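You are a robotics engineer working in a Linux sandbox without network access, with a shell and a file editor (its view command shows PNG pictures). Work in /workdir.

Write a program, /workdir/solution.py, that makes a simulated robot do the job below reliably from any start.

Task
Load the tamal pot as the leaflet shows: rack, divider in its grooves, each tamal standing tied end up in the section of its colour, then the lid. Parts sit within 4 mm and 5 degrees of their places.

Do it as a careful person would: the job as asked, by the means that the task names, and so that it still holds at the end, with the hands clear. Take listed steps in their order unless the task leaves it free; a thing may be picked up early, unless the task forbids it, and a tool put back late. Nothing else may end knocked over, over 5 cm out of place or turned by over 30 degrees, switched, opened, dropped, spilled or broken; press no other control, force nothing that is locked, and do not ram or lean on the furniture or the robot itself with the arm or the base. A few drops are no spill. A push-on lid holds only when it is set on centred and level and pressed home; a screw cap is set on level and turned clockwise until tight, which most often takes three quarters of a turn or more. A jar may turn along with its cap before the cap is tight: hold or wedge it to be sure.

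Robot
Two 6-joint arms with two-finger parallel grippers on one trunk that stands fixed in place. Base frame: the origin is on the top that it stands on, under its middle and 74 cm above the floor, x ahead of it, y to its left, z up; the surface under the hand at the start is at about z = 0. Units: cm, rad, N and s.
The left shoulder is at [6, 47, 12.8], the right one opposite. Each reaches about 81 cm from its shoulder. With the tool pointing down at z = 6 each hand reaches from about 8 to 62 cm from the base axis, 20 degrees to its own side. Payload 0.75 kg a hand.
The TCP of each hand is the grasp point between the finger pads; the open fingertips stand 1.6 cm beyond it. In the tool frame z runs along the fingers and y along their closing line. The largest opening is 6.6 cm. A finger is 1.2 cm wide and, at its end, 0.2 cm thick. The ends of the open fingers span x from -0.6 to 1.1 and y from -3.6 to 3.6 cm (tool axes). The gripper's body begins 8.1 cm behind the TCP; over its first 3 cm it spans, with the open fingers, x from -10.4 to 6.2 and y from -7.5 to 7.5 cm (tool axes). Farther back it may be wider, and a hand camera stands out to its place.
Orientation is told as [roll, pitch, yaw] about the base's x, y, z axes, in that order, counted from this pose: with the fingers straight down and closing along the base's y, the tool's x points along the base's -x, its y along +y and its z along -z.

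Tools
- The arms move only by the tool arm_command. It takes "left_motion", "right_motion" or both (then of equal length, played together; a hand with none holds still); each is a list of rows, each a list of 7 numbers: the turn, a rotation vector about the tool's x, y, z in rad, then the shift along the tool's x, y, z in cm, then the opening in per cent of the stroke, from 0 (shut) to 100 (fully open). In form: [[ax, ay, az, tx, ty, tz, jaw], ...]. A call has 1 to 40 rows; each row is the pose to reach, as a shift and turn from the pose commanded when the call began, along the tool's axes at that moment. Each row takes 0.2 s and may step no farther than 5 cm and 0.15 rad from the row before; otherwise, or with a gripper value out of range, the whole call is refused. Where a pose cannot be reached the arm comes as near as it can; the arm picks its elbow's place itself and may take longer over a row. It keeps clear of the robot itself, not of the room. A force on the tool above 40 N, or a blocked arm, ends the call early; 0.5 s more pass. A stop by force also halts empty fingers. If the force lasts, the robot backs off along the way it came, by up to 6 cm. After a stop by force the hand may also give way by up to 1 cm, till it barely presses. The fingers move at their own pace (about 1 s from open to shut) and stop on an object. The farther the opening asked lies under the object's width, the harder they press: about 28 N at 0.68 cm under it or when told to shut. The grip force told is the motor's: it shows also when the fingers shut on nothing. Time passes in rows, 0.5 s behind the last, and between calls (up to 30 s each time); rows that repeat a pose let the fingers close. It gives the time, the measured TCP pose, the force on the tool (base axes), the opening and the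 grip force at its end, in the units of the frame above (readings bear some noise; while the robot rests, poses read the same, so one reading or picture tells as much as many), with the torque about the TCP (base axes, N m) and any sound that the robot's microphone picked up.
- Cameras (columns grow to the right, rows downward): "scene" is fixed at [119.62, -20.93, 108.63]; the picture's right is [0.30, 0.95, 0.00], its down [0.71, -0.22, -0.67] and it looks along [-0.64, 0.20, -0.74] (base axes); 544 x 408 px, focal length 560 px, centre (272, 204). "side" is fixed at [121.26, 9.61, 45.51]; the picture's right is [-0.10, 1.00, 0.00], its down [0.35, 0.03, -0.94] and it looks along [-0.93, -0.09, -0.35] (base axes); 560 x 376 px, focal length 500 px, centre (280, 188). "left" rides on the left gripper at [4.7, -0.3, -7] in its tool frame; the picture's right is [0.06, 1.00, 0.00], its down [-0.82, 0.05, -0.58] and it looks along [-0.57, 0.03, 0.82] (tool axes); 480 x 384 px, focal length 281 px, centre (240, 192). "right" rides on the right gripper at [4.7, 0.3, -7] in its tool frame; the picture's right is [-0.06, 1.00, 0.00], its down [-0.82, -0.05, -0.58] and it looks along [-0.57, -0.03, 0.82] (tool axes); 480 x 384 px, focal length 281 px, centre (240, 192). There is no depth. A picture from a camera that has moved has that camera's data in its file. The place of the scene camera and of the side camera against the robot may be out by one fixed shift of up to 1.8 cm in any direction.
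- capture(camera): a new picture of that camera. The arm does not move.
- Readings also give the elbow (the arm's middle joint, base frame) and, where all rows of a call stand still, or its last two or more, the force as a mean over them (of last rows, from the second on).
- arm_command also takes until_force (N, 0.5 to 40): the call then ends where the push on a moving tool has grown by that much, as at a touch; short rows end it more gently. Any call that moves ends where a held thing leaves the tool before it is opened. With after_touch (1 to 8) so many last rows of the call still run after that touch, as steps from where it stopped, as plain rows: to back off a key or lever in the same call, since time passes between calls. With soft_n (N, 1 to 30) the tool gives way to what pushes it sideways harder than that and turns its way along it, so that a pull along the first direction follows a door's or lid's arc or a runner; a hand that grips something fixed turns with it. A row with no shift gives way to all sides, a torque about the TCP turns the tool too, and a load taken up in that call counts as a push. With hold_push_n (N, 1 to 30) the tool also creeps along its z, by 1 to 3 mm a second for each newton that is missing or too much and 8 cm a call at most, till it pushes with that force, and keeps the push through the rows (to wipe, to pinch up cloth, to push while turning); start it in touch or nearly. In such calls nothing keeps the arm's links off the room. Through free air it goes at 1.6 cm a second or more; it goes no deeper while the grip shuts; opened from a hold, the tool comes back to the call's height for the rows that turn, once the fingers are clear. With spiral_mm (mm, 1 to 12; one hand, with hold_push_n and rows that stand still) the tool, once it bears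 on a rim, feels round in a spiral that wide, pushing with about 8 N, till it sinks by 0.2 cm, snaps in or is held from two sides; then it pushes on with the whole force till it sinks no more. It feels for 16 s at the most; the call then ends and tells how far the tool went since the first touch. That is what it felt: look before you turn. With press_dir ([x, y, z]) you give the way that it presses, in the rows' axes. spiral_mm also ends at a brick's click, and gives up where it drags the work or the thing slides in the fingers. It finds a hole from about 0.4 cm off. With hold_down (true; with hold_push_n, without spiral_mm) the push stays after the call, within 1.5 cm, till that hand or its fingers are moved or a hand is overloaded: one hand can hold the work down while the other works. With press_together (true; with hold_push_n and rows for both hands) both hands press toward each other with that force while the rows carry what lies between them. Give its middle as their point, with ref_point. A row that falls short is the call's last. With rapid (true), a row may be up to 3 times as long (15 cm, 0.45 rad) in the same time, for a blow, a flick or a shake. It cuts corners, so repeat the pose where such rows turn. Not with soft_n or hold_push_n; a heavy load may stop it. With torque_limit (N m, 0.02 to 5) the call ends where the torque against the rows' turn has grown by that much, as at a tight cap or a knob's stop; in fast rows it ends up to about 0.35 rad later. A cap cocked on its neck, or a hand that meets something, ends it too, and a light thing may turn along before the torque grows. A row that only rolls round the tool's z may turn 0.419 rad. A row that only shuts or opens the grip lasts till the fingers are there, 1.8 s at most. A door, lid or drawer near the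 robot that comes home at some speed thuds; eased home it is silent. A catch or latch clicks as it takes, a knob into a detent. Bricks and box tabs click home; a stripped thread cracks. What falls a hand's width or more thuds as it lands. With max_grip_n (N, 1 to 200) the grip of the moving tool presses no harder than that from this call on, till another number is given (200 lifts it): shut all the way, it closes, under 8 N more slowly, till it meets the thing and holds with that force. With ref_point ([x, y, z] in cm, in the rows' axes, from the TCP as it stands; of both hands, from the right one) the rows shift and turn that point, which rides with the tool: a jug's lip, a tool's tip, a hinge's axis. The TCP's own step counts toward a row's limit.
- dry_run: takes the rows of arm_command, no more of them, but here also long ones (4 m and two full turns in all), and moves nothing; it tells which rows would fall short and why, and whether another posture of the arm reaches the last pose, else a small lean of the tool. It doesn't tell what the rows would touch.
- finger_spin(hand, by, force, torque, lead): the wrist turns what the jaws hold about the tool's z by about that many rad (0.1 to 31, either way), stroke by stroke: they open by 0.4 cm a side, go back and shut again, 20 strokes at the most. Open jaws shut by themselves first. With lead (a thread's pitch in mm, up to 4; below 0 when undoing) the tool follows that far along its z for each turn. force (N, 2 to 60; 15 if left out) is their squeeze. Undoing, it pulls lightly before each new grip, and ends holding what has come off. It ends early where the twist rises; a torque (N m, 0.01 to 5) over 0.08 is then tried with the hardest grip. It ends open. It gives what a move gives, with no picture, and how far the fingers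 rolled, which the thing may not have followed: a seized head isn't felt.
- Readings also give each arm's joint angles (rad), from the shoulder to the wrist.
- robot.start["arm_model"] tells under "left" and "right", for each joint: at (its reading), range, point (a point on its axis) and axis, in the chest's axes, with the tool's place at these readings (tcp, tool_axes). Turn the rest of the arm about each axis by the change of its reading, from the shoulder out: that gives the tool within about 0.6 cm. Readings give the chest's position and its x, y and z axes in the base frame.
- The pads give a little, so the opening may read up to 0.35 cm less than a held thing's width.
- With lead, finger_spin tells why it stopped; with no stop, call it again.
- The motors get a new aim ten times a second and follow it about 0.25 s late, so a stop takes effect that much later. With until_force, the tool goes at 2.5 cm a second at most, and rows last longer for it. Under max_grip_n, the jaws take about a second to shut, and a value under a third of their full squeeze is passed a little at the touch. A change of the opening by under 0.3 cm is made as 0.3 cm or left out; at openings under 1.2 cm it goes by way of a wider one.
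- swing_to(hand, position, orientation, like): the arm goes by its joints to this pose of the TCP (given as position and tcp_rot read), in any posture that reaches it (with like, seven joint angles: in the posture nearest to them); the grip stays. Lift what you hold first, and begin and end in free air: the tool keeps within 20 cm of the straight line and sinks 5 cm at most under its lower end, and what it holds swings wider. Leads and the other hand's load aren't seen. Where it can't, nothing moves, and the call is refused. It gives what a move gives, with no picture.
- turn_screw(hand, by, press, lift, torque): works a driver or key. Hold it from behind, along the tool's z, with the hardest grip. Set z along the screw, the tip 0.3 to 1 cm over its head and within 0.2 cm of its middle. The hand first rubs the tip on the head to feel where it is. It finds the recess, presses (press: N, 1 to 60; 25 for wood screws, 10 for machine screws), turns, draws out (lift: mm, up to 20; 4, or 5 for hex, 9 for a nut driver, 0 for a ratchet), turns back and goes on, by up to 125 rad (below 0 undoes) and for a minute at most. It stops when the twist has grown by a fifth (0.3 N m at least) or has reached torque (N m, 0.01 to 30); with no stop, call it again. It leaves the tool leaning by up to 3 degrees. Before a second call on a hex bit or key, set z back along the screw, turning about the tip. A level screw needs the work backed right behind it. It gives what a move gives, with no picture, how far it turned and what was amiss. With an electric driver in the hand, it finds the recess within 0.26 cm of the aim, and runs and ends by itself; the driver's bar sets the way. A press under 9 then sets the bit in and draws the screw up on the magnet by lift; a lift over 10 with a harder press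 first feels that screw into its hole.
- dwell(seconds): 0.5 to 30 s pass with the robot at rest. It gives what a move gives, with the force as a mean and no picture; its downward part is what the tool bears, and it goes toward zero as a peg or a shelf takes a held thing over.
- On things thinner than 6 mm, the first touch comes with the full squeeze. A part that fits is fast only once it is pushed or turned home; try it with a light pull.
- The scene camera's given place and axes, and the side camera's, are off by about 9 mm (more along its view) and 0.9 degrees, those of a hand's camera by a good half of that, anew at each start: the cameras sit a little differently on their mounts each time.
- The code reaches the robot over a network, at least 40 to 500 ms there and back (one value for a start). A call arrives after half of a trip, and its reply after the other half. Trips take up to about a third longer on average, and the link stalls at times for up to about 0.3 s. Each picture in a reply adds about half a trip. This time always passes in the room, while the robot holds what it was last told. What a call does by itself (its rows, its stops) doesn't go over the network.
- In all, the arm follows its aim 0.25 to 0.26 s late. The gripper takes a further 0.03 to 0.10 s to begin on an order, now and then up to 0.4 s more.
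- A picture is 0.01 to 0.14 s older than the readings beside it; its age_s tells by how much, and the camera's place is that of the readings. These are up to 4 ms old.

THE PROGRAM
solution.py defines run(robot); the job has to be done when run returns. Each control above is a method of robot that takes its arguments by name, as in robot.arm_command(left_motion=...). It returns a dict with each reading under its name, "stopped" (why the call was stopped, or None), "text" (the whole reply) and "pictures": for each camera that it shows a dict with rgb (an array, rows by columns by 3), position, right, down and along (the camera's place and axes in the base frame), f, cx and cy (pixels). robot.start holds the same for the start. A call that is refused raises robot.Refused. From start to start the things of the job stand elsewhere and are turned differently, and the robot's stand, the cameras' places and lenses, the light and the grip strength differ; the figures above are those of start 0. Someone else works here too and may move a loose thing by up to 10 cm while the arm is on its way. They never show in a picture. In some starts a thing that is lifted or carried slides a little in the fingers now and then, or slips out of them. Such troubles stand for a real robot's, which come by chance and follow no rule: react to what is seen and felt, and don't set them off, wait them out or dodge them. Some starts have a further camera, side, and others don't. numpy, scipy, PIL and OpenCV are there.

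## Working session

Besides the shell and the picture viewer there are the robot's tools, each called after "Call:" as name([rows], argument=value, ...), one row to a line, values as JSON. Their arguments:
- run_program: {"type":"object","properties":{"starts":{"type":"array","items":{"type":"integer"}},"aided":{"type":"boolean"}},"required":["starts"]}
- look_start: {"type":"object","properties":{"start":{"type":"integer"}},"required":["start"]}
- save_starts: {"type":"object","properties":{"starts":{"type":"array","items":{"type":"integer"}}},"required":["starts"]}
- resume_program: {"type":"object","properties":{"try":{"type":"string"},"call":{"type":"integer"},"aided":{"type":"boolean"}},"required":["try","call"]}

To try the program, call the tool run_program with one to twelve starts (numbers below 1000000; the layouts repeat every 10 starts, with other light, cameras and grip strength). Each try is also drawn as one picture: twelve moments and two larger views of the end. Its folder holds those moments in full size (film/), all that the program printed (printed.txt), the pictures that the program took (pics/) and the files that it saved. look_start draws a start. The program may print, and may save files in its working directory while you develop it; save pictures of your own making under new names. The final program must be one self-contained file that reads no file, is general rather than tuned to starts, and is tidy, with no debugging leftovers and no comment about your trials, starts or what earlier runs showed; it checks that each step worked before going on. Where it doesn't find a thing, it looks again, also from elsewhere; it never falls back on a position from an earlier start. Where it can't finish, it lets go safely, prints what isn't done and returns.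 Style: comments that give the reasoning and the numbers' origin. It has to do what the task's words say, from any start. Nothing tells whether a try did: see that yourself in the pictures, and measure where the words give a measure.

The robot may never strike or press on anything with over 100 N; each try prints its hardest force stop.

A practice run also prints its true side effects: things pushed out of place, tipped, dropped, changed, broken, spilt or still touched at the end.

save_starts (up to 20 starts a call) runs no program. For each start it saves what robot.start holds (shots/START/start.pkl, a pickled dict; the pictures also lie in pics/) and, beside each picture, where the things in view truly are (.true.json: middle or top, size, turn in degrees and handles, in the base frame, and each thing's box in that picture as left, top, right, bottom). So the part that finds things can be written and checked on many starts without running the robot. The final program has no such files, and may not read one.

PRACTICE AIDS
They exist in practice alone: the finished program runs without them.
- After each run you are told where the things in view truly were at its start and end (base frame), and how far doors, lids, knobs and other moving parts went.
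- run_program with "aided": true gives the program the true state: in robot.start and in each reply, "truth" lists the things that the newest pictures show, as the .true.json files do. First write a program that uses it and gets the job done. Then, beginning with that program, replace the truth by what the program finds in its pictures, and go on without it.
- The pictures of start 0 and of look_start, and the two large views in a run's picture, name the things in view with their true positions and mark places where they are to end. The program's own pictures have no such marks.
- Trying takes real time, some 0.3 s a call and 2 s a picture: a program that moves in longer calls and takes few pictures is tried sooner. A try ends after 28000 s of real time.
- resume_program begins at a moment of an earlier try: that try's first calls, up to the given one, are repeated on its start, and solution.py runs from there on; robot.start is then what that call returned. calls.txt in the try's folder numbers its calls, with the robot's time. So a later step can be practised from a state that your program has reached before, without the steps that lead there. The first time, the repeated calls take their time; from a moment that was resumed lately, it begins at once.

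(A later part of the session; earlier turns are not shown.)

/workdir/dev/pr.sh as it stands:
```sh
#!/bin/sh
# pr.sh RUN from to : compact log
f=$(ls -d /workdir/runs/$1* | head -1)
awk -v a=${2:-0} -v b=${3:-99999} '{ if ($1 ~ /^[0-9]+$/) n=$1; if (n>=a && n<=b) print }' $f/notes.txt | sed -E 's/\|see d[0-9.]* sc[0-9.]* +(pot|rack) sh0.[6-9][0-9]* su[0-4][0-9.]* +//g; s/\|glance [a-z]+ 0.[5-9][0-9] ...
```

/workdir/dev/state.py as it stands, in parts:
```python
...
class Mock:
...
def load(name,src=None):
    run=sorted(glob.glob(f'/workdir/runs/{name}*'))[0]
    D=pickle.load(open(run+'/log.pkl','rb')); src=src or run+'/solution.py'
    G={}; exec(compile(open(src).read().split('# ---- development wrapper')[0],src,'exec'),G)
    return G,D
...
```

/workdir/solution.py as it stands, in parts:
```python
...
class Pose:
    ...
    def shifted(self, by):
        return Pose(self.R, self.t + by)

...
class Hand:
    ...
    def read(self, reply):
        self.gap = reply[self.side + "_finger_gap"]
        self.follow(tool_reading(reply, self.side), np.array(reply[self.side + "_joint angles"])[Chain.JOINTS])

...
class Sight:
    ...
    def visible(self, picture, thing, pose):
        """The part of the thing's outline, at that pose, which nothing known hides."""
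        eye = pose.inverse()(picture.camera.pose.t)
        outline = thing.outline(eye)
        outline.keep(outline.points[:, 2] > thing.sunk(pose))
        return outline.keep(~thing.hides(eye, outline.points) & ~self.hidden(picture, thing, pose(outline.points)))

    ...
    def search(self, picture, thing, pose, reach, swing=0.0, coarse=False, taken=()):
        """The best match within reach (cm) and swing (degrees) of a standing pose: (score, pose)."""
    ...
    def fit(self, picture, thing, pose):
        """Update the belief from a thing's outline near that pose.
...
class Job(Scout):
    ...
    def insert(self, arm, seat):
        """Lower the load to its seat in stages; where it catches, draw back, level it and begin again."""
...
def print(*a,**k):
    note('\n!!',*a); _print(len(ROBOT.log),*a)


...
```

```bash
cd /workdir && cat dev/replay.py; export OPENBLAS_NUM_THREADS=1; for r in runs/038_* runs/037_*; do echo $r; awk '/== lid/{f=1} f' $r/notes.txt | grep -oE 'sc[0-9.]+ +pot sh[0-9.]+ su[0-9.]+( +REJ)?|sc[0-9.]+ +pot NO' | tr '\n' ';' | cut -c1-600; echo; done
```

```text
"""replay.py RUN [solution file] [call numbers to draw...]: runs a program against a logged try"""
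import sys,pickle,glob,os,numpy as np,cv2
sys.path.insert(0,'/workdir'); from mont import mont
run=glob.glob(f'/workdir/runs/{sys.argv[1]}*')[0]; args=sys.argv[2:]
src=args.pop(0) if args and args[0].endswith('.py') else run+'/solution.py'
scale=float(os.environ.get('SC',1.3)); cols=int(os.environ.get('COLS',3))
want=[int(a) for a in args]
D=pickle.load(open(run+'/log.pkl','rb'))
sys.path.insert(0,'/workdir/dev'); from state import End,Refused,Mock
G={}; code=open(src).read().split('# ---- development wrapper')[0]; exec(compile(code,src,'exec'),G)
COL=[(0,255,255),(0,0,255),(255,255,0),(0,255,0),(255,0,255),(255,128,0),(255,255,255),(255,255,255),(255,255,255),(0,0,255)]+[(0,0,255)]*4
last={}; ims=[]; labs=[]
oi=G['Picture'].__init__
def pi(s,*a,**k): oi(s,*a,**k); last['pic']=s; last['n']=len(M.log)
G['Picture'].__init__=pi
si=G['Sight'].__init__
def s2(s,*a,**k): si(s,*a,**k); last['S']=s
G['Sight'].__init__=s2
def draw():
    if last.get('pic') is None or last['n'] not in want: return
    pic,S=last['pic'],last['S']; last['pic']=None
    im=cv2.resize((pic.rgb[...,::-1]**0.85*255).astype(np.uint8),None,fx=scale,fy=scale,interpolation=cv2.INTER_CUBIC)
    if not os.environ.get('RAW'):
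      for t in S.things+([pic.fingers] if pic.fingers else []):
        pose=t.pose; o=S.visible(pic,t,pose)
        if not len(o.points): continue
        at,n,d=S.drawn(pic,o,pose); cl=pic.clear(at)|(t is pic.fingers)
        for a,b,k,c,z in zip(at,n,o.kind,cl,d):
            if z<1 or not np.all(np.abs(a)<2000) or not c: continue
            p=(a+.5)*scale-.5; dot=k==G["LINE"] or k>=G["DOT"]
            cv2.line(im,tuple(np.int32(p*16)),tuple(np.int32((p+(0 if dot else 3)*b)*16)),COL[k],2 if dot else 1,cv2.LINE_AA,4)
    ims.append(im); labs.append(str(last['n']))
G['ECHO']=1
M=G['ROBOT']=Mock(D,max(want) if want else 10**6,draw)
try: G['run'](M)
except End: pass
except Exception:
    import traceback; traceback.print_exc()
draw()
if ims: mont(ims,'/workdir/tmp/m.png',min(cols,len(ims)),1,labs)
runs/038_start102
sc0.67  pot sh0.80 su1.5;sc0.46  pot sh0.63 su1.8;sc0.00 pot NO;sc0.42  pot sh0.47 su1.0;sc0.00 pot NO;sc0.48  pot sh0.39 su1.1 REJ;sc0.00 pot NO;

runs/038_start116
sc0.65  pot sh0.77 su1.0;sc0.42  pot sh0.55 su3.4;sc0.00 pot NO;sc0.40  pot sh0.51 su1.1;sc0.00 pot NO;sc0.45  pot sh0.38 su2.2 REJ;sc0.00 pot NO;

runs/038_start133
sc0.66  pot sh0.73 su1.7;sc0.42  pot sh0.61 su3.8;sc0.00 pot NO;sc0.43  pot sh0.45 su1.0;sc0.00 pot NO;sc0.51  pot sh0.62 su0.6;sc0.00 pot NO;

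runs/038_start137
sc0.60  pot sh0.64 su1.2;sc0.66  pot sh0.81 su1.0;sc0.43  pot sh0.37 su2.1 REJ;sc0.00 pot NO;sc0.71  pot sh0.95 su1.2;sc0.65  pot sh0.76 su1.1;sc0.44  pot sh0.42 su2.4 REJ;sc0.00 pot NO;sc0.70  pot sh0.94 su1.1;sc0.64  pot sh0.74 su0.8;sc0.42  pot sh0.43 su2.6 REJ;sc0.00 pot NO;sc0.70  pot sh0.94 su0.8;sc0.64  pot sh0.80 su1.2;sc0.44  pot sh0.36 su2.0 REJ;sc0.00 pot NO;sc0.69  pot sh0.94 su0.7;sc0.64  pot sh0.77 su1.0;sc0.46  pot sh0.63 su3.5;sc0.00 pot NO;sc0.42  pot sh0.48 su1.1;sc0.00 pot NO;sc0.46  pot sh0.38 su2.8 REJ;sc0.00 pot NO;sc0.45  pot sh0.43 su2.2 REJ;sc0.00 pot NO;

runs/038_start2
sc0.65  pot sh0.74 su1.6;sc0.44  pot sh0.56 su1.3;sc0.00 pot NO;sc0.44  pot sh0.41 su1.0 REJ;sc0.00 pot NO;sc0.49  pot sh0.50 su1.9;sc0.00 pot NO;

runs/038_start3
sc0.59  pot sh0.81 su2.0;sc0.47  pot sh0.69 su2.7;sc0.00 pot NO;sc0.43  pot sh0.53 su1.5;sc0.00 pot NO;sc0.51  pot sh0.58 su0.6;sc0.00 pot NO;

runs/037_start116

runs/037_start121
sc0.66  pot sh0.72 su1.2;sc0.44  pot sh0.55 su2.1;sc0.00 pot NO;sc0.43  pot sh0.49 su1.6;sc0.00 pot NO;sc0.51  pot sh0.63 su1.4;sc0.00 pot NO;

runs/037_start130
sc0.64  pot sh0.82 su1.7;sc0.42  pot sh0.56 su1.7;sc0.00 pot NO;sc0.39  pot sh0.46 su0.6;sc0.00 pot NO;sc0.43  pot sh0.36 su1.4 REJ;sc0.00 pot NO;

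runs/037_start14
sc0.67  pot sh0.77 su1.2;sc0.42  pot sh0.58 su3.0;sc0.00 pot NO;sc0.42  pot sh0.51 su1.2;sc0.00 pot NO;sc0.50  pot sh0.57 su0.9;sc0.00 pot NO;

runs/037_start15
sc0.66  pot sh0.74 su1.3;sc0.44  pot sh0.61 su2.3;sc0.00 pot NO;sc0.42  pot sh0.46 su1.2;sc0.00 pot NO;sc0.48  pot sh0.57 su1.0;sc0.00 pot NO;

runs/037_start19
sc0.69  pot sh0.83 su1.1;sc0.48  pot sh0.62 su1.1;sc0.00 pot NO;sc0.38  pot sh0.46 su2.8;sc0.00 pot NO;sc0.47  pot sh0.40 su1.9 REJ;sc0.00 pot NO;
```

```bash
cd /workdir && export OPENBLAS_NUM_THREADS=1; W=220 dev/pr.sh 038_start137 500 540; (SC=1.3 COLS=3 python3 dev/replay.py 038_start137 367 379 380 413 446 > tmp/rp.txt 2>&1; tail -3 tmp/rp.txt | cut -c1-200)
```

```text
502 |see d0.34 sc0.71 sh0.89 su0.4 
== lid risk 1.8 right yaw 45 lean 50 seat 135 [ 62.38 -16.52 1.24]
506 |see d0.25 sc0.49 sh0.65 su0.9 
508 |see d0.13 sc0.46 sh0.60 su1.2 
510 |gap 3.11
512 |gap 3.11 |load sc0.47 ang1 [-0.19 0. 0.23] sh0.61 su1.3 
515 |see d0.32 sc0.00 pot NO |gap 3.11 |load sc0.55 ang1 [-0.07 0. 0.07] sh0.78 su1.4 sh0.70 su0.9 |at [ 0.29 -0.02 14.86] tilt [-1.71 0.78] yaw 135.2 [-0.1, -1.0, -3.0]
518 |to [ 0. 0. 12.2]
521 |see d0.06 sc0.42 pot sh0.48 su1.1 |see d0.16 sc0.00 pot NO |gap 3.11 |load sc0.56 ang0 [0. 0. 0.] sh0.81 su0.7 sh0.71 su0.5 |at [ 0.03 -0.31 12.09] tilt [-0.11 0.34] yaw 135.8 [-0.6, -1.0, -1.5]
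523 |land [-0.09 -0.17 0.16]
525 |see d0.06 sc0.46 pot sh0.38 su2.8 REJ |see d0.13 sc0.00 pot NO |gap 3.11 |load sc0.56 ang0 [-0.06 -0. 0.08] sh0.80 su0.3 sh0.71 su0.5 |at [-0.17 -0.25 10.75] tilt [0.23 0.07] yaw 135.9 [0.7, 1.5, -1.1]
526 |land [ 0.02 -0.06 0.03]
528 |see d0.07 sc0.45 pot sh0.43 su2.2 REJ |see d0.10 sc0.00 pot NO |gap 3.11 |load sc0.55 ang0 [-0. -0. 0.] sh0.80 su0.3 sh0.69 su0.5 |at [-0. -0.06 10.58] tilt [ 0.01 -0.08] yaw 135.6 [0.1, -0.1, -2.0]
532 |see d0.23 sc0.63 sh0.85 su0.6 |see d0.15 sc0.47 sh0.62 su0.7 |home [-0.01 -0.1 10.5 ] tilt [0.31 0.3 ] yaw 135.5
!! The pot is loaded and closed. 
!! calls 534 cpu 166
440 |see d0.13 sc0.48  lid sh0.49 su1.0 
441 |gap 3.1
443 |gap 3.1 |load sc0.49 ang1 [-0.26 -0.    0.3 ] lid sh0.53 su0.7 
```

View /workdir/tmp/m.png

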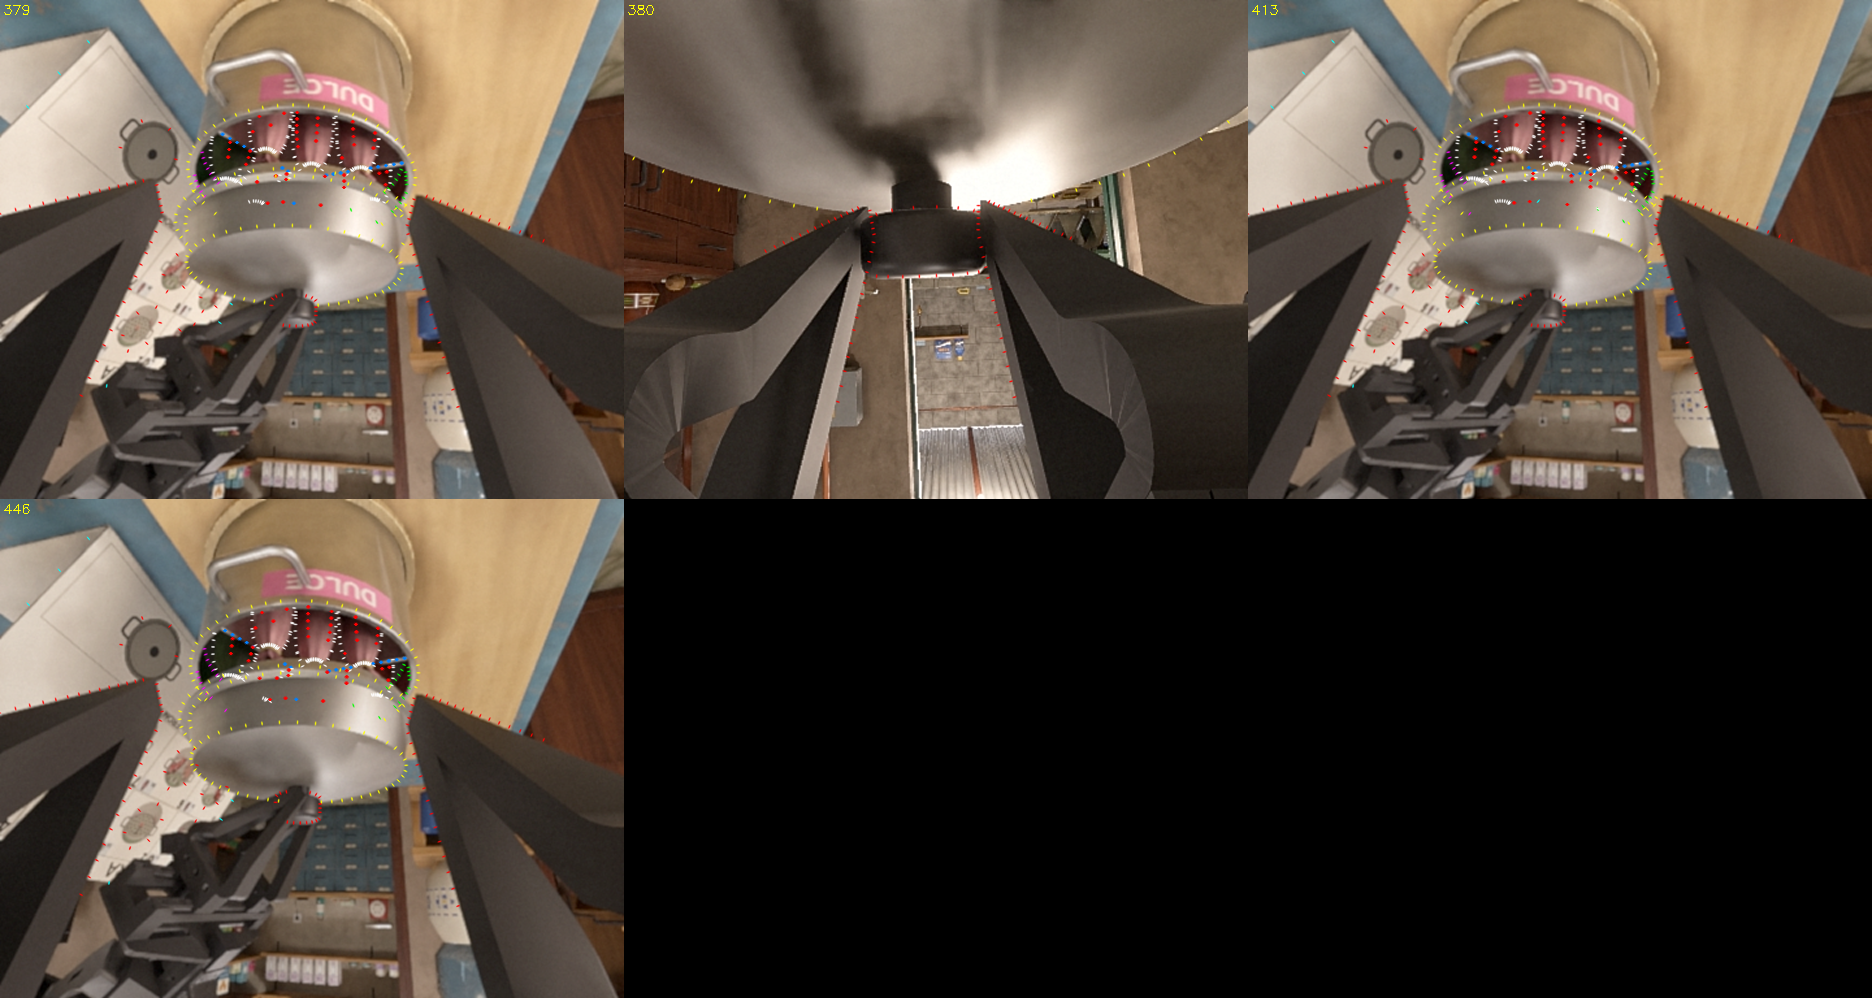

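```bash
cd /workdir && cat dev/state.py; cat > tmp/lidocc.py <<'EOF'
import sys,pickle,glob,numpy as np,re
sys.path.insert(0,'/workdir/dev'); from state import End,Refused,Mock
run=sys.argv[1]; D=pickle.load(open(run+'/log.pkl','rb'))
src=run+'/solution.py'
G={}; exec(compile(open(src).read().split('# ---- development wrapper')[0],src,'exec'),G)
Lid=G['Lid']; old=(Lid.TUBES,Lid.DISCS)
new=(Lid.TUBES+((8.0,0.1,1.1),),Lid.DISCS+((8.7,1.1),))
osee=G['Scout'].see
out=[]
def see(s,pic,thing):
    if thing is s.pot and s.lid.frame and s.lid.frame.parent and not any(a.load and a.fingers is pic.fingers for a in s.arms):
        b=s.belief.x.copy(),s.belief.P.copy(); row=[len(M.log)]
        for geo in (old,new):
            Lid.TUBES,Lid.DISCS=geo
            sc,pose=s.sight.search(pic,thing,thing.pose,0.4,1)
            sh,su=s.sight.fit(pic,thing,pose); s.belief.x,s.belief.P=b[0].copy(),b[1].copy()
            n=len(s.sight.visible(pic,thing,thing.pose).points)
            sl,_=s.sight.fit(pic,s.lid,s.lid.pose); s.belief.x,s.belief.P=b[0].copy(),b[1].copy()
            # the same with the pot moved by 1.5 and 4 cm
            fs=[]
            g=thing.frame.guess
            for d in ((1.5,0),(0,1.5),(-1.5,0),(0,-1.5),(4,0),(0,4),(-4,0),(0,-4)):
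                thing.frame.guess=g.shifted(np.r_[d,0])
                c,pose=s.sight.search(pic,thing,thing.pose,0.4,1)
                h,u=s.sight.fit(pic,thing,pose); s.belief.x,s.belief.P=b[0].copy(),b[1].copy()
                fs.append((h*(u<7),c))
            thing.frame.guess=g
            row.append('sc%.2f sh%.2f su%.1f n%d lid%.2f false sh%.2f sc%.2f'%(sc,sh,su,n,sl,*np.max(fs,axis=0)))
        Lid.TUBES,Lid.DISCS=old
        print(*row,sep=' | ',flush=True)
    return osee(s,pic,thing)
G['Scout'].see=see
G['_print']=lambda *a,**k:None
M=G['ROBOT']=Mock(D,10**6,lambda:None)
try: G['run'](M)
except End: pass
EOF
export OPENBLAS_NUM_THREADS=1; (python3 tmp/lidocc.py runs/038_start137 > tmp/o1.txt 2>&1 &  python3 tmp/lidocc.py runs/038_start2 > tmp/o2.txt 2>&1; wait); cat tmp/o1.txt tmp/o2.txt
```

```text
"""state.get(RUN, n): replays a logged try up to call n with its own solution (or src) and gives (G, job, log)"""
import sys,pickle,glob,os,io,contextlib,numpy as np
class End(BaseException): pass
class Refused(Exception): pass
def side_of(k): return 'left' if 'left_motion' in k or k.get('hand')=='left' else 'right'
class Mock:
    Refused=Refused
    def __init__(s,D,upto,hook=None): s.D=D; s.start=D['start']; s.log=[]; s.upto=upto; s.last=D['start']; s.hook=hook; s.extra=0
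    def __getattr__(s,name):
        def call(**kw):
            L=s.D['log']
            if s.hook: s.hook()
            if len(s.log)>=min(s.upto,len(L)): raise End
            if name=='capture':
                while len(s.log)<len(L) and L[len(s.log)][0]!='capture':
                    s.log.append(L[len(s.log)])
                    if not isinstance(s.log[-1][2],str): s.last=s.log[-1][2]
                if len(s.log)>=len(L): raise End
            n,k,r=L[len(s.log)]
            if name!='capture' and n=='capture' and s.extra<12:
                s.extra+=1; return dict(s.last,stopped=None)
            s.extra=0
            if n!=name or k.get('camera')!=kw.get('camera'): print('DIVERGED at',len(s.log)+1,n,name,file=sys.stderr); raise End
            s.log.append((n,k,r))
            if isinstance(r,str): raise Refused(r)
            if name!='capture': s.last=r
            return r
        return call
def load(name,src=None):
    run=sorted(glob.glob(f'/workdir/runs/{name}*'))[0]
    D=pickle.load(open(run+'/log.pkl','rb')); src=src or run+'/solution.py'
    G={}; exec(compile(open(src).read().split('# ---- development wrapper')[0],src,'exec'),G)
    return G,D
def get(name,upto=10**6,src=None,quiet=True):
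    G,D=load(name,src)
    G['ECHO']=not quiet; M=G['ROBOT']=Mock(D,upto); job=G['Job'](M)
    with contextlib.redirect_stdout(io.StringIO() if quiet else sys.stdout):
        try:
            if hasattr(job,"begin"): job.begin()
            job.work()
        except End: pass
        except G['Failed'] as e: print('failed',e,file=sys.stderr)
    return G,job,D
380 | sc0.43 sh0.37 su2.1 n69 lid0.79 false sh0.22 sc0.29 | sc0.52 sh0.53 su2.3 n54 lid0.79 false sh0.25 sc0.35
414 | sc0.44 sh0.42 su2.4 n67 lid0.78 false sh0.27 sc0.29 | sc0.53 sh0.51 su2.4 n53 lid0.78 false sh0.34 sc0.36
447 | sc0.42 sh0.34 su2.0 n69 lid0.78 false sh0.27 sc0.27 | sc0.52 sh0.38 su1.1 n54 lid0.78 false sh0.29 sc0.35
481 | sc0.44 sh0.37 su1.7 n65 lid0.78 false sh0.23 sc0.28 | sc0.52 sh0.45 su1.9 n53 lid0.78 false sh0.25 sc0.35
515 | sc0.46 sh0.62 su3.4 n69 lid0.78 false sh0.25 sc0.30 | sc0.54 sh0.73 su3.0 n54 lid0.78 false sh0.25 sc0.37
521 | sc0.42 sh0.48 su1.1 n52 lid0.78 false sh0.25 sc0.47 | sc0.59 sh0.76 su1.1 n30 lid0.78 false sh0.44 sc0.54
525 | sc0.46 sh0.38 su2.8 n49 lid0.79 false sh0.28 sc0.33 | sc0.60 sh0.54 su2.8 n31 lid0.79 false sh0.26 sc0.34
528 | sc0.44 sh0.43 su2.2 n51 lid0.80 false sh0.25 sc0.34 | sc0.59 sh0.62 su2.3 n35 lid0.80 false sh0.26 sc0.32
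350 | sc0.44 sh0.56 su1.3 n64 lid0.48 false sh0.30 sc0.29 | sc0.51 sh0.68 su1.4 n52 lid0.48 false sh0.33 sc0.34
356 | sc0.44 sh0.41 su1.2 n52 lid0.81 false sh0.36 sc0.45 | sc0.62 sh0.61 su1.3 n29 lid0.81 false sh0.37 sc0.54
361 | sc0.50 sh0.44 su2.4 n48 lid0.84 false sh0.35 sc0.46 | sc0.66 sh0.49 su2.6 n32 lid0.84 false sh0.35 sc0.31
```

```bash
cd /workdir && cat > tmp/shares.py <<'EOF'
import re,glob,collections,numpy as np,sys
S=collections.defaultdict(list)
for f in sorted(sum([glob.glob(f'runs/{p}_*/notes.txt') for p in sys.argv[1:]],[])):
    if '037_start116' in f: continue
    cur='survey'
    for line in open(f):
        if line.startswith('=='): cur=line.split(' risk')[0][3:].split()[-1]; continue
        for seg in line.split('|')[1:]:
            m=re.match(r'(see|load|disc)',seg)
            if not m: continue
            sc=re.search(r'sc([0-9.]+)',seg)
            for k,(name,sh,su) in enumerate(re.findall(r'(pot|rack|divider|lid|tamal|leaflet|fingers) sh([0-9.]+) su([0-9.]+)',seg)):
                S[cur,m.group(1),name].append((float(sc.group(1)),float(sh),float(su)))
            if ' NO' in seg: S[cur,'NO',seg.split(' NO')[0].split()[-1]].append((float(sc.group(1)),0,0))
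for k in sorted(S):
    a=np.array(S[k]); print('%-28s n%4d  sc min %.2f p5 %.2f med %.2f | sh min %.2f p5 %.2f med %.2f | su p95 %.1f max %.1f'%(' '.join(k),len(a),a[:,0].min(),np.percentile(a[:,0],5),np.median(a[:,0]),a[:,1].min(),np.percentile(a[:,1],5),np.median(a[:,1]),np.percentile(a[:,2],95),a[:,2].max()))
EOF
python3 tmp/shares.py 037 038
```

```text
divider NO pot               n  16  sc min 0.03 p5 0.04 med 0.18 | sh min 0.00 p5 0.00 med 0.00 | su p95 0.0 max 0.0
divider NO rack              n   1  sc min 0.11 p5 0.11 med 0.11 | sh min 0.00 p5 0.00 med 0.00 | su p95 0.0 max 0.0
divider disc divider         n   1  sc min 0.66 p5 0.66 med 0.66 | sh min 0.84 p5 0.84 med 0.84 | su p95 1.0 max 1.0
divider load divider         n 166  sc min 0.39 p5 0.45 med 0.55 | sh min 0.59 p5 0.66 med 0.78 | su p95 2.0 max 2.8
divider see divider          n  46  sc min 0.52 p5 0.55 med 0.61 | sh min 0.56 p5 0.65 med 0.82 | su p95 2.8 max 3.7
divider see pot              n 150  sc min 0.30 p5 0.57 med 0.68 | sh min 0.00 p5 0.79 med 0.91 | su p95 1.8 max 6.0
divider see rack             n 153  sc min 0.32 p5 0.40 med 0.61 | sh min 0.00 p5 0.44 med 0.83 | su p95 4.3 max 4.9
lid NO pot                   n  38  sc min 0.00 p5 0.00 med 0.00 | sh min 0.00 p5 0.00 med 0.00 | su p95 0.0 max 0.0
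lid disc lid                 n   1  sc min 0.72 p5 0.72 med 0.72 | sh min 0.92 p5 0.92 med 0.92 | su p95 0.5 max 0.5
lid load lid                 n 100  sc min 0.39 p5 0.42 med 0.52 | sh min 0.34 p5 0.53 med 0.71 | su p95 1.8 max 3.3
lid see lid                  n  66  sc min 0.35 p5 0.38 med 0.49 | sh min 0.44 p5 0.54 med 0.76 | su p95 1.8 max 2.8
lid see pot                  n  58  sc min 0.38 p5 0.42 med 0.47 | sh min 0.36 p5 0.38 med 0.58 | su p95 3.1 max 3.8
rack NO pot                  n  21  sc min 0.00 p5 0.00 med 0.07 | sh min 0.00 p5 0.00 med 0.00 | su p95 0.0 max 0.0
rack disc divider            n   1  sc min 0.66 p5 0.66 med 0.66 | sh min 0.80 p5 0.80 med 0.80 | su p95 0.6 max 0.6
rack disc rack               n   2  sc min 0.76 p5 0.76 med 0.76 | sh min 0.95 p5 0.95 med 0.96 | su p95 0.9 max 0.9
rack load rack               n 101  sc min 0.45 p5 0.60 med 0.65 | sh min 0.67 p5 0.77 med 0.89 | su p95 5.9 max 7.2
rack see divider             n  11  sc min 0.64 p5 0.65 med 0.71 | sh min 0.80 p5 0.82 med 0.91 | su p95 3.6 max 3.7
rack see pot                 n  80  sc min 0.32 p5 0.36 med 0.71 | sh min 0.62 p5 0.72 med 0.86 | su p95 2.3 max 3.3
rack see rack                n  48  sc min 0.52 p5 0.53 med 0.64 | sh min 0.81 p5 0.84 med 0.89 | su p95 2.4 max 3.3
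survey NO tamal              n   3  sc min 0.13 p5 0.14 med 0.18 | sh min 0.00 p5 0.00 med 0.00 | su p95 0.0 max 0.0
survey disc divider          n  11  sc min 0.62 p5 0.64 med 0.68 | sh min 0.88 p5 0.89 med 0.92 | su p95 0.6 max 0.7
survey disc leaflet          n  11  sc min 0.69 p5 0.69 med 0.76 | sh min 0.55 p5 0.58 med 0.78 | su p95 1.8 max 1.9
survey disc lid              n  11  sc min 0.70 p5 0.71 med 0.74 | sh min 0.91 p5 0.92 med 0.94 | su p95 0.8 max 0.8
survey disc pot              n  11  sc min 0.72 p5 0.73 med 0.76 | sh min 0.73 p5 0.76 med 0.86 | su p95 2.2 max 2.3
survey disc rack             n  12  sc min 0.62 p5 0.67 med 0.76 | sh min 0.66 p5 0.68 med 0.94 | su p95 2.8 max 3.0
survey disc tamal            n 111  sc min 0.35 p5 0.41 med 0.63 | sh min 0.43 p5 0.57 med 0.72 | su p95 1.6 max 2.2
survey see pot               n  75  sc min 0.48 p5 0.70 med 0.74 | sh min 0.67 p5 0.73 med 0.89 | su p95 3.7 max 4.3
survey see rack              n  11  sc min 0.61 p5 0.68 med 0.76 | sh min 0.65 p5 0.79 med 0.94 | su p95 4.7 max 4.9
survey see tamal             n 243  sc min 0.30 p5 0.40 med 0.63 | sh min 0.00 p5 0.33 med 0.71 | su p95 2.6 max 5.8
tamal NO pot                 n   2  sc min 0.21 p5 0.21 med 0.22 | sh min 0.00 p5 0.00 med 0.00 | su p95 0.0 max 0.0
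tamal NO tamal               n   6  sc min 0.00 p5 0.00 med 0.00 | sh min 0.00 p5 0.00 med 0.00 | su p95 0.0 max 0.0
tamal load tamal             n 298  sc min 0.47 p5 0.61 med 0.68 | sh min 0.55 p5 0.67 med 0.80 | su p95 2.2 max 4.0
tamal see lid                n  11  sc min 0.68 p5 0.69 med 0.70 | sh min 0.89 p5 0.90 med 0.91 | su p95 2.1 max 2.2
tamal see pot                n 315  sc min 0.33 p5 0.43 med 0.70 | sh min 0.54 p5 0.73 med 0.87 | su p95 1.6 max 3.1
tamal see tamal              n 545  sc min 0.27 p5 0.37 med 0.59 | sh min 0.46 p5 0.62 med 0.78 | su p95 2.2 max 3.2
```

```bash
cd /workdir && for r in runs/038_* runs/037_*; do echo -n "$r: "; awk '/== lid/{f=1} f' $r/notes.txt | grep -oE '(see d[0-9.]+|load) sc[0-9.]+( +ang[0-9]+ \[[^]]*\])? +(lid sh[0-9.]+ su[0-9.]+ +(REJ)? *)+' | sed -E 's/ang[0-9]+ \[[^]]*\]//; s/ su[0-9.]+//g; s/lid sh/ /g; s/ d[0-9.]+//; s/sc//; s/ +/ /g; s/0\././g' | tr '\n' ';' | cut -c1-260; echo; done; grep -h "load sc.* su[5-7]" runs/038_*/notes.txt runs/037_*/notes.txt | cut -c1-230 | head -12
```

```text
runs/038_start102: see .40 .80 ;see .48 .44 REJ;load .46 .69 ;load .52 .82 .61 ;load .53 .82 .61 ;load .54 .81 .64 ;see .68 .89 ;see .39 .79 ;

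runs/038_start116: see .50 .71 ;see .45 .58 ;load .43 .72 ;load .42 .53 .34 REJ ;load .46 .83 .34 REJ ;load .52 .84 .47 ;see .65 .87 ;see .50 .59 ;

runs/038_start133: see .52 .79 ;see .48 .58 ;load .48 .55 ;load .52 .79 .59 ;load .55 .75 .61 ;load .57 .84 .64 ;see .67 .90 ;see .54 .78 ;

runs/038_start137: see .49 .66 ;see .51 .61 ;load .48 .69 ;see .47 .59 ;see .52 .53 ;load .49 .60 ;load .51 .63 ;load .49 .63 ;see .49 .88 ;load .48 .54 ;see .46 .84 ;load .50 .77 ;see .72 .90 ;see .49 .69 ;see .49 .51 ;load .49 .64 ;load .52 .70 ;load .49 .58 ;see .48 .88 ;load

runs/038_start2: see .35 .59 ;see .56 .60 ;load .50 .52 ;load .57 .80 .58 ;load .58 .81 .66 ;load .58 .81 .56 ;see .70 .89 ;see .43 .69 ;

runs/038_start3: see .38 .62 ;see .48 .55 ;load .46 .62 ;load .54 .85 .70 ;load .57 .85 .70 ;load .59 .83 .67 ;see .71 .91 ;see .37 .71 ;

runs/037_start116: 
runs/037_start121: see .46 .63 ;see .50 .60 ;load .47 .67 ;load .56 .77 .62 ;load .57 .79 .62 ;load .57 .78 .66 ;see .66 .89 ;see .49 .79 ;

runs/037_start130: see .57 .80 ;see .45 .62 ;load .44 .79 ;load .49 .78 .65 ;load .50 .81 .65 ;load .51 .83 .65 ;see .64 .86 ;see .58 .73 ;

runs/037_start14: see .47 .78 ;see .39 .63 ;load .41 .72 ;load .48 .82 .76 ;load .52 .84 .73 ;load .54 .84 .73 ;see .73 .93 ;see .54 .70 ;

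runs/037_start15: see .52 .71 ;see .47 .64 ;load .44 .79 ;load .50 .83 .78 ;load .53 .86 .75 ;load .54 .88 .77 ;see .67 .86 ;see .49 .79 ;

runs/037_start19: see .49 .81 ;see .37 .56 ;load .39 .64 ;load .42 .83 .64 ;load .48 .81 .71 ;load .50 .83 .71 ;see .64 .83 ;see .49 .80 ;

47 |see d0.08 sc0.54  pot sh0.72 su1.9  |see d0.30 sc0.00 pot NO |gap 0.69 |load sc0.59 ang1 [ 0.28 -0.    0.64] rack sh0.79 su6.8  rack sh0.92 su7.2 REJ |at [-0.01 -0.51 12.03] tilt [-0.35 -0.23] yaw 149.4 [1.2, 2.7, 0.3]
51 |see d0.07 sc0.73  pot sh0.91 su2.1  |see d0.27 sc0.62  pot sh0.90 su1.9  |gap 0.69 |load sc0.64 ang0 [-0.04  0.   -0.09] rack sh0.78 su1.3  rack sh0.92 su5.9  |at [0.01 0.14 6.74] tilt [0.29 0.03] yaw 150.3 [-0.2, 0.3, -1.1] |
44 |see d0.07 sc0.53  pot sh0.63 su2.4  |see d0.30 sc0.00 pot NO |gap 0.69 |load sc0.65 ang0 [0.21 0.   0.45] rack sh0.75 su4.5  rack sh0.90 su6.3  |at [-0.4  -0.07 12.01] tilt [-0.18  0.1 ] yaw 148.3 [1.6, 4.2, 0.3]
41 |see d0.08 sc0.58  pot sh0.70 su2.3  |see d0.30 sc0.00 pot NO |gap 0.68 |load sc0.48 ang1 [-0.2 -0.   0.3] rack sh0.82 su6.3  rack sh0.86 su4.8  |at [-0.55  0.24 12.55] tilt [-1.38  0.15] yaw 149.5 [0.2, 0.0, -1.9]
45 |see d0.06 sc0.75  pot sh0.91 su1.4  |see d0.18 sc0.59  pot sh0.94 su2.0  |gap 0.68 |load sc0.64 ang0 [ 0.04 -0.    0.09] rack sh0.78 su2.5  rack sh0.91 su5.9  |at [-0.01 -0.25  6.69] tilt [0.21 0.47] yaw 148.7 [0.7, 2.1, 0.0] 
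50 |see d0.07 sc0.55  pot sh0.70 su0.6  |see d0.30 sc0.00 pot NO |gap 0.69 |load sc0.48 ang1 [ 0.4  -0.    0.15] rack sh0.76 su6.2  rack sh0.86 su2.9  |at [ 0.46 -0.97 12.09] tilt [-0.09  0.59] yaw 150.9 [0.0, 0.6, -2.3]
```

```bash
cd /workdir && export OPENBLAS_NUM_THREADS=1; for r in 038_start2 038_start116 038_start102; do W=150 dev/pr.sh $r | awk '/== lid/{f=1} f' | head -7; done
```

```text
== lid risk 1.6 right yaw 45 lean 55 seat 136 [ 62.97 -16.8 1.2 ]
340 |see d0.30 sc0.35 sh0.59 su2.0 
342 |see d0.15 sc0.56 sh0.60 su1.1 
345 |gap 3.12
347 |gap 3.12 |load sc0.50 ang2 [ 0. -0. 0.] sh0.52 su1.8 
350 |see d0.07 sc0.44 pot sh0.56 su1.3 |see d0.34 sc0.00 pot NO |gap 3.12 |load sc0.57 ang1 [ 0.13 -0.01 0.48] sh0.80 su1.9 sh0.58 su1.3 |at [ 0.41 0.
353 |to [ 0. 0. 12.2]
== lid risk 1.3 right yaw 45 lean 50 seat 135 [ 62.79 -16.61 1.19]
376 |see d0.30 sc0.50 sh0.71 su1.2 
380 |see d0.14 sc0.45 sh0.58 su1.5 
382 |gap 3.09
384 |gap 3.09 |load sc0.43 ang1 [-0.05 -0. 0.22] sh0.72 su0.7 
387 |see d0.08 sc0.42 pot sh0.55 su3.4 |see d0.33 sc0.00 pot NO |gap 3.09 |load sc0.42 ang0 [-0.06 -0. 0.22] sh0.53 su2.0 sh0.34 su1.3 REJ |at [ 0.43 
391 |to [ 0. 0. 12.2]
== lid risk 1.9 right yaw 45 lean 55 seat 135 [ 63.17 -16.97 1.2 ]
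328 |see d0.30 sc0.40 sh0.80 su0.8 
331 |see d0.15 sc0.48 sh0.44 su0.6 REJ
332 |gap 3.1
334 |gap 3.1 |load sc0.46 ang1 [-0.07 0. 0.44] sh0.69 su0.8 
337 |see d0.33 sc0.00 pot NO |gap 3.1 |load sc0.52 ang0 [-0. -0. 0.] sh0.82 su1.1 sh0.61 su0.5 |at [ 0.34 -0.01 14.67] tilt [-0.68 0.2 ] yaw 134.8 [0.
339 |to [ 0. 0. 12.2]
```

```bash
cd /workdir && export OPENBLAS_NUM_THREADS=1; (SC=1.3 COLS=3 python3 dev/replay.py 038_start2 340 342 347 > tmp/rp.txt 2>&1; cp tmp/m.png tmp/m1.png) ; (SC=1.3 COLS=3 python3 dev/replay.py 038_start116 376 384 387 > tmp/rp2.txt 2>&1); python3 -c "
import cv2,numpy as np
cv2.imwrite('tmp/m.png',np.vstack([cv2.imread('tmp/m1.png'),cv2.imread('tmp/m.png')]))"
```

```text
(no output)
```

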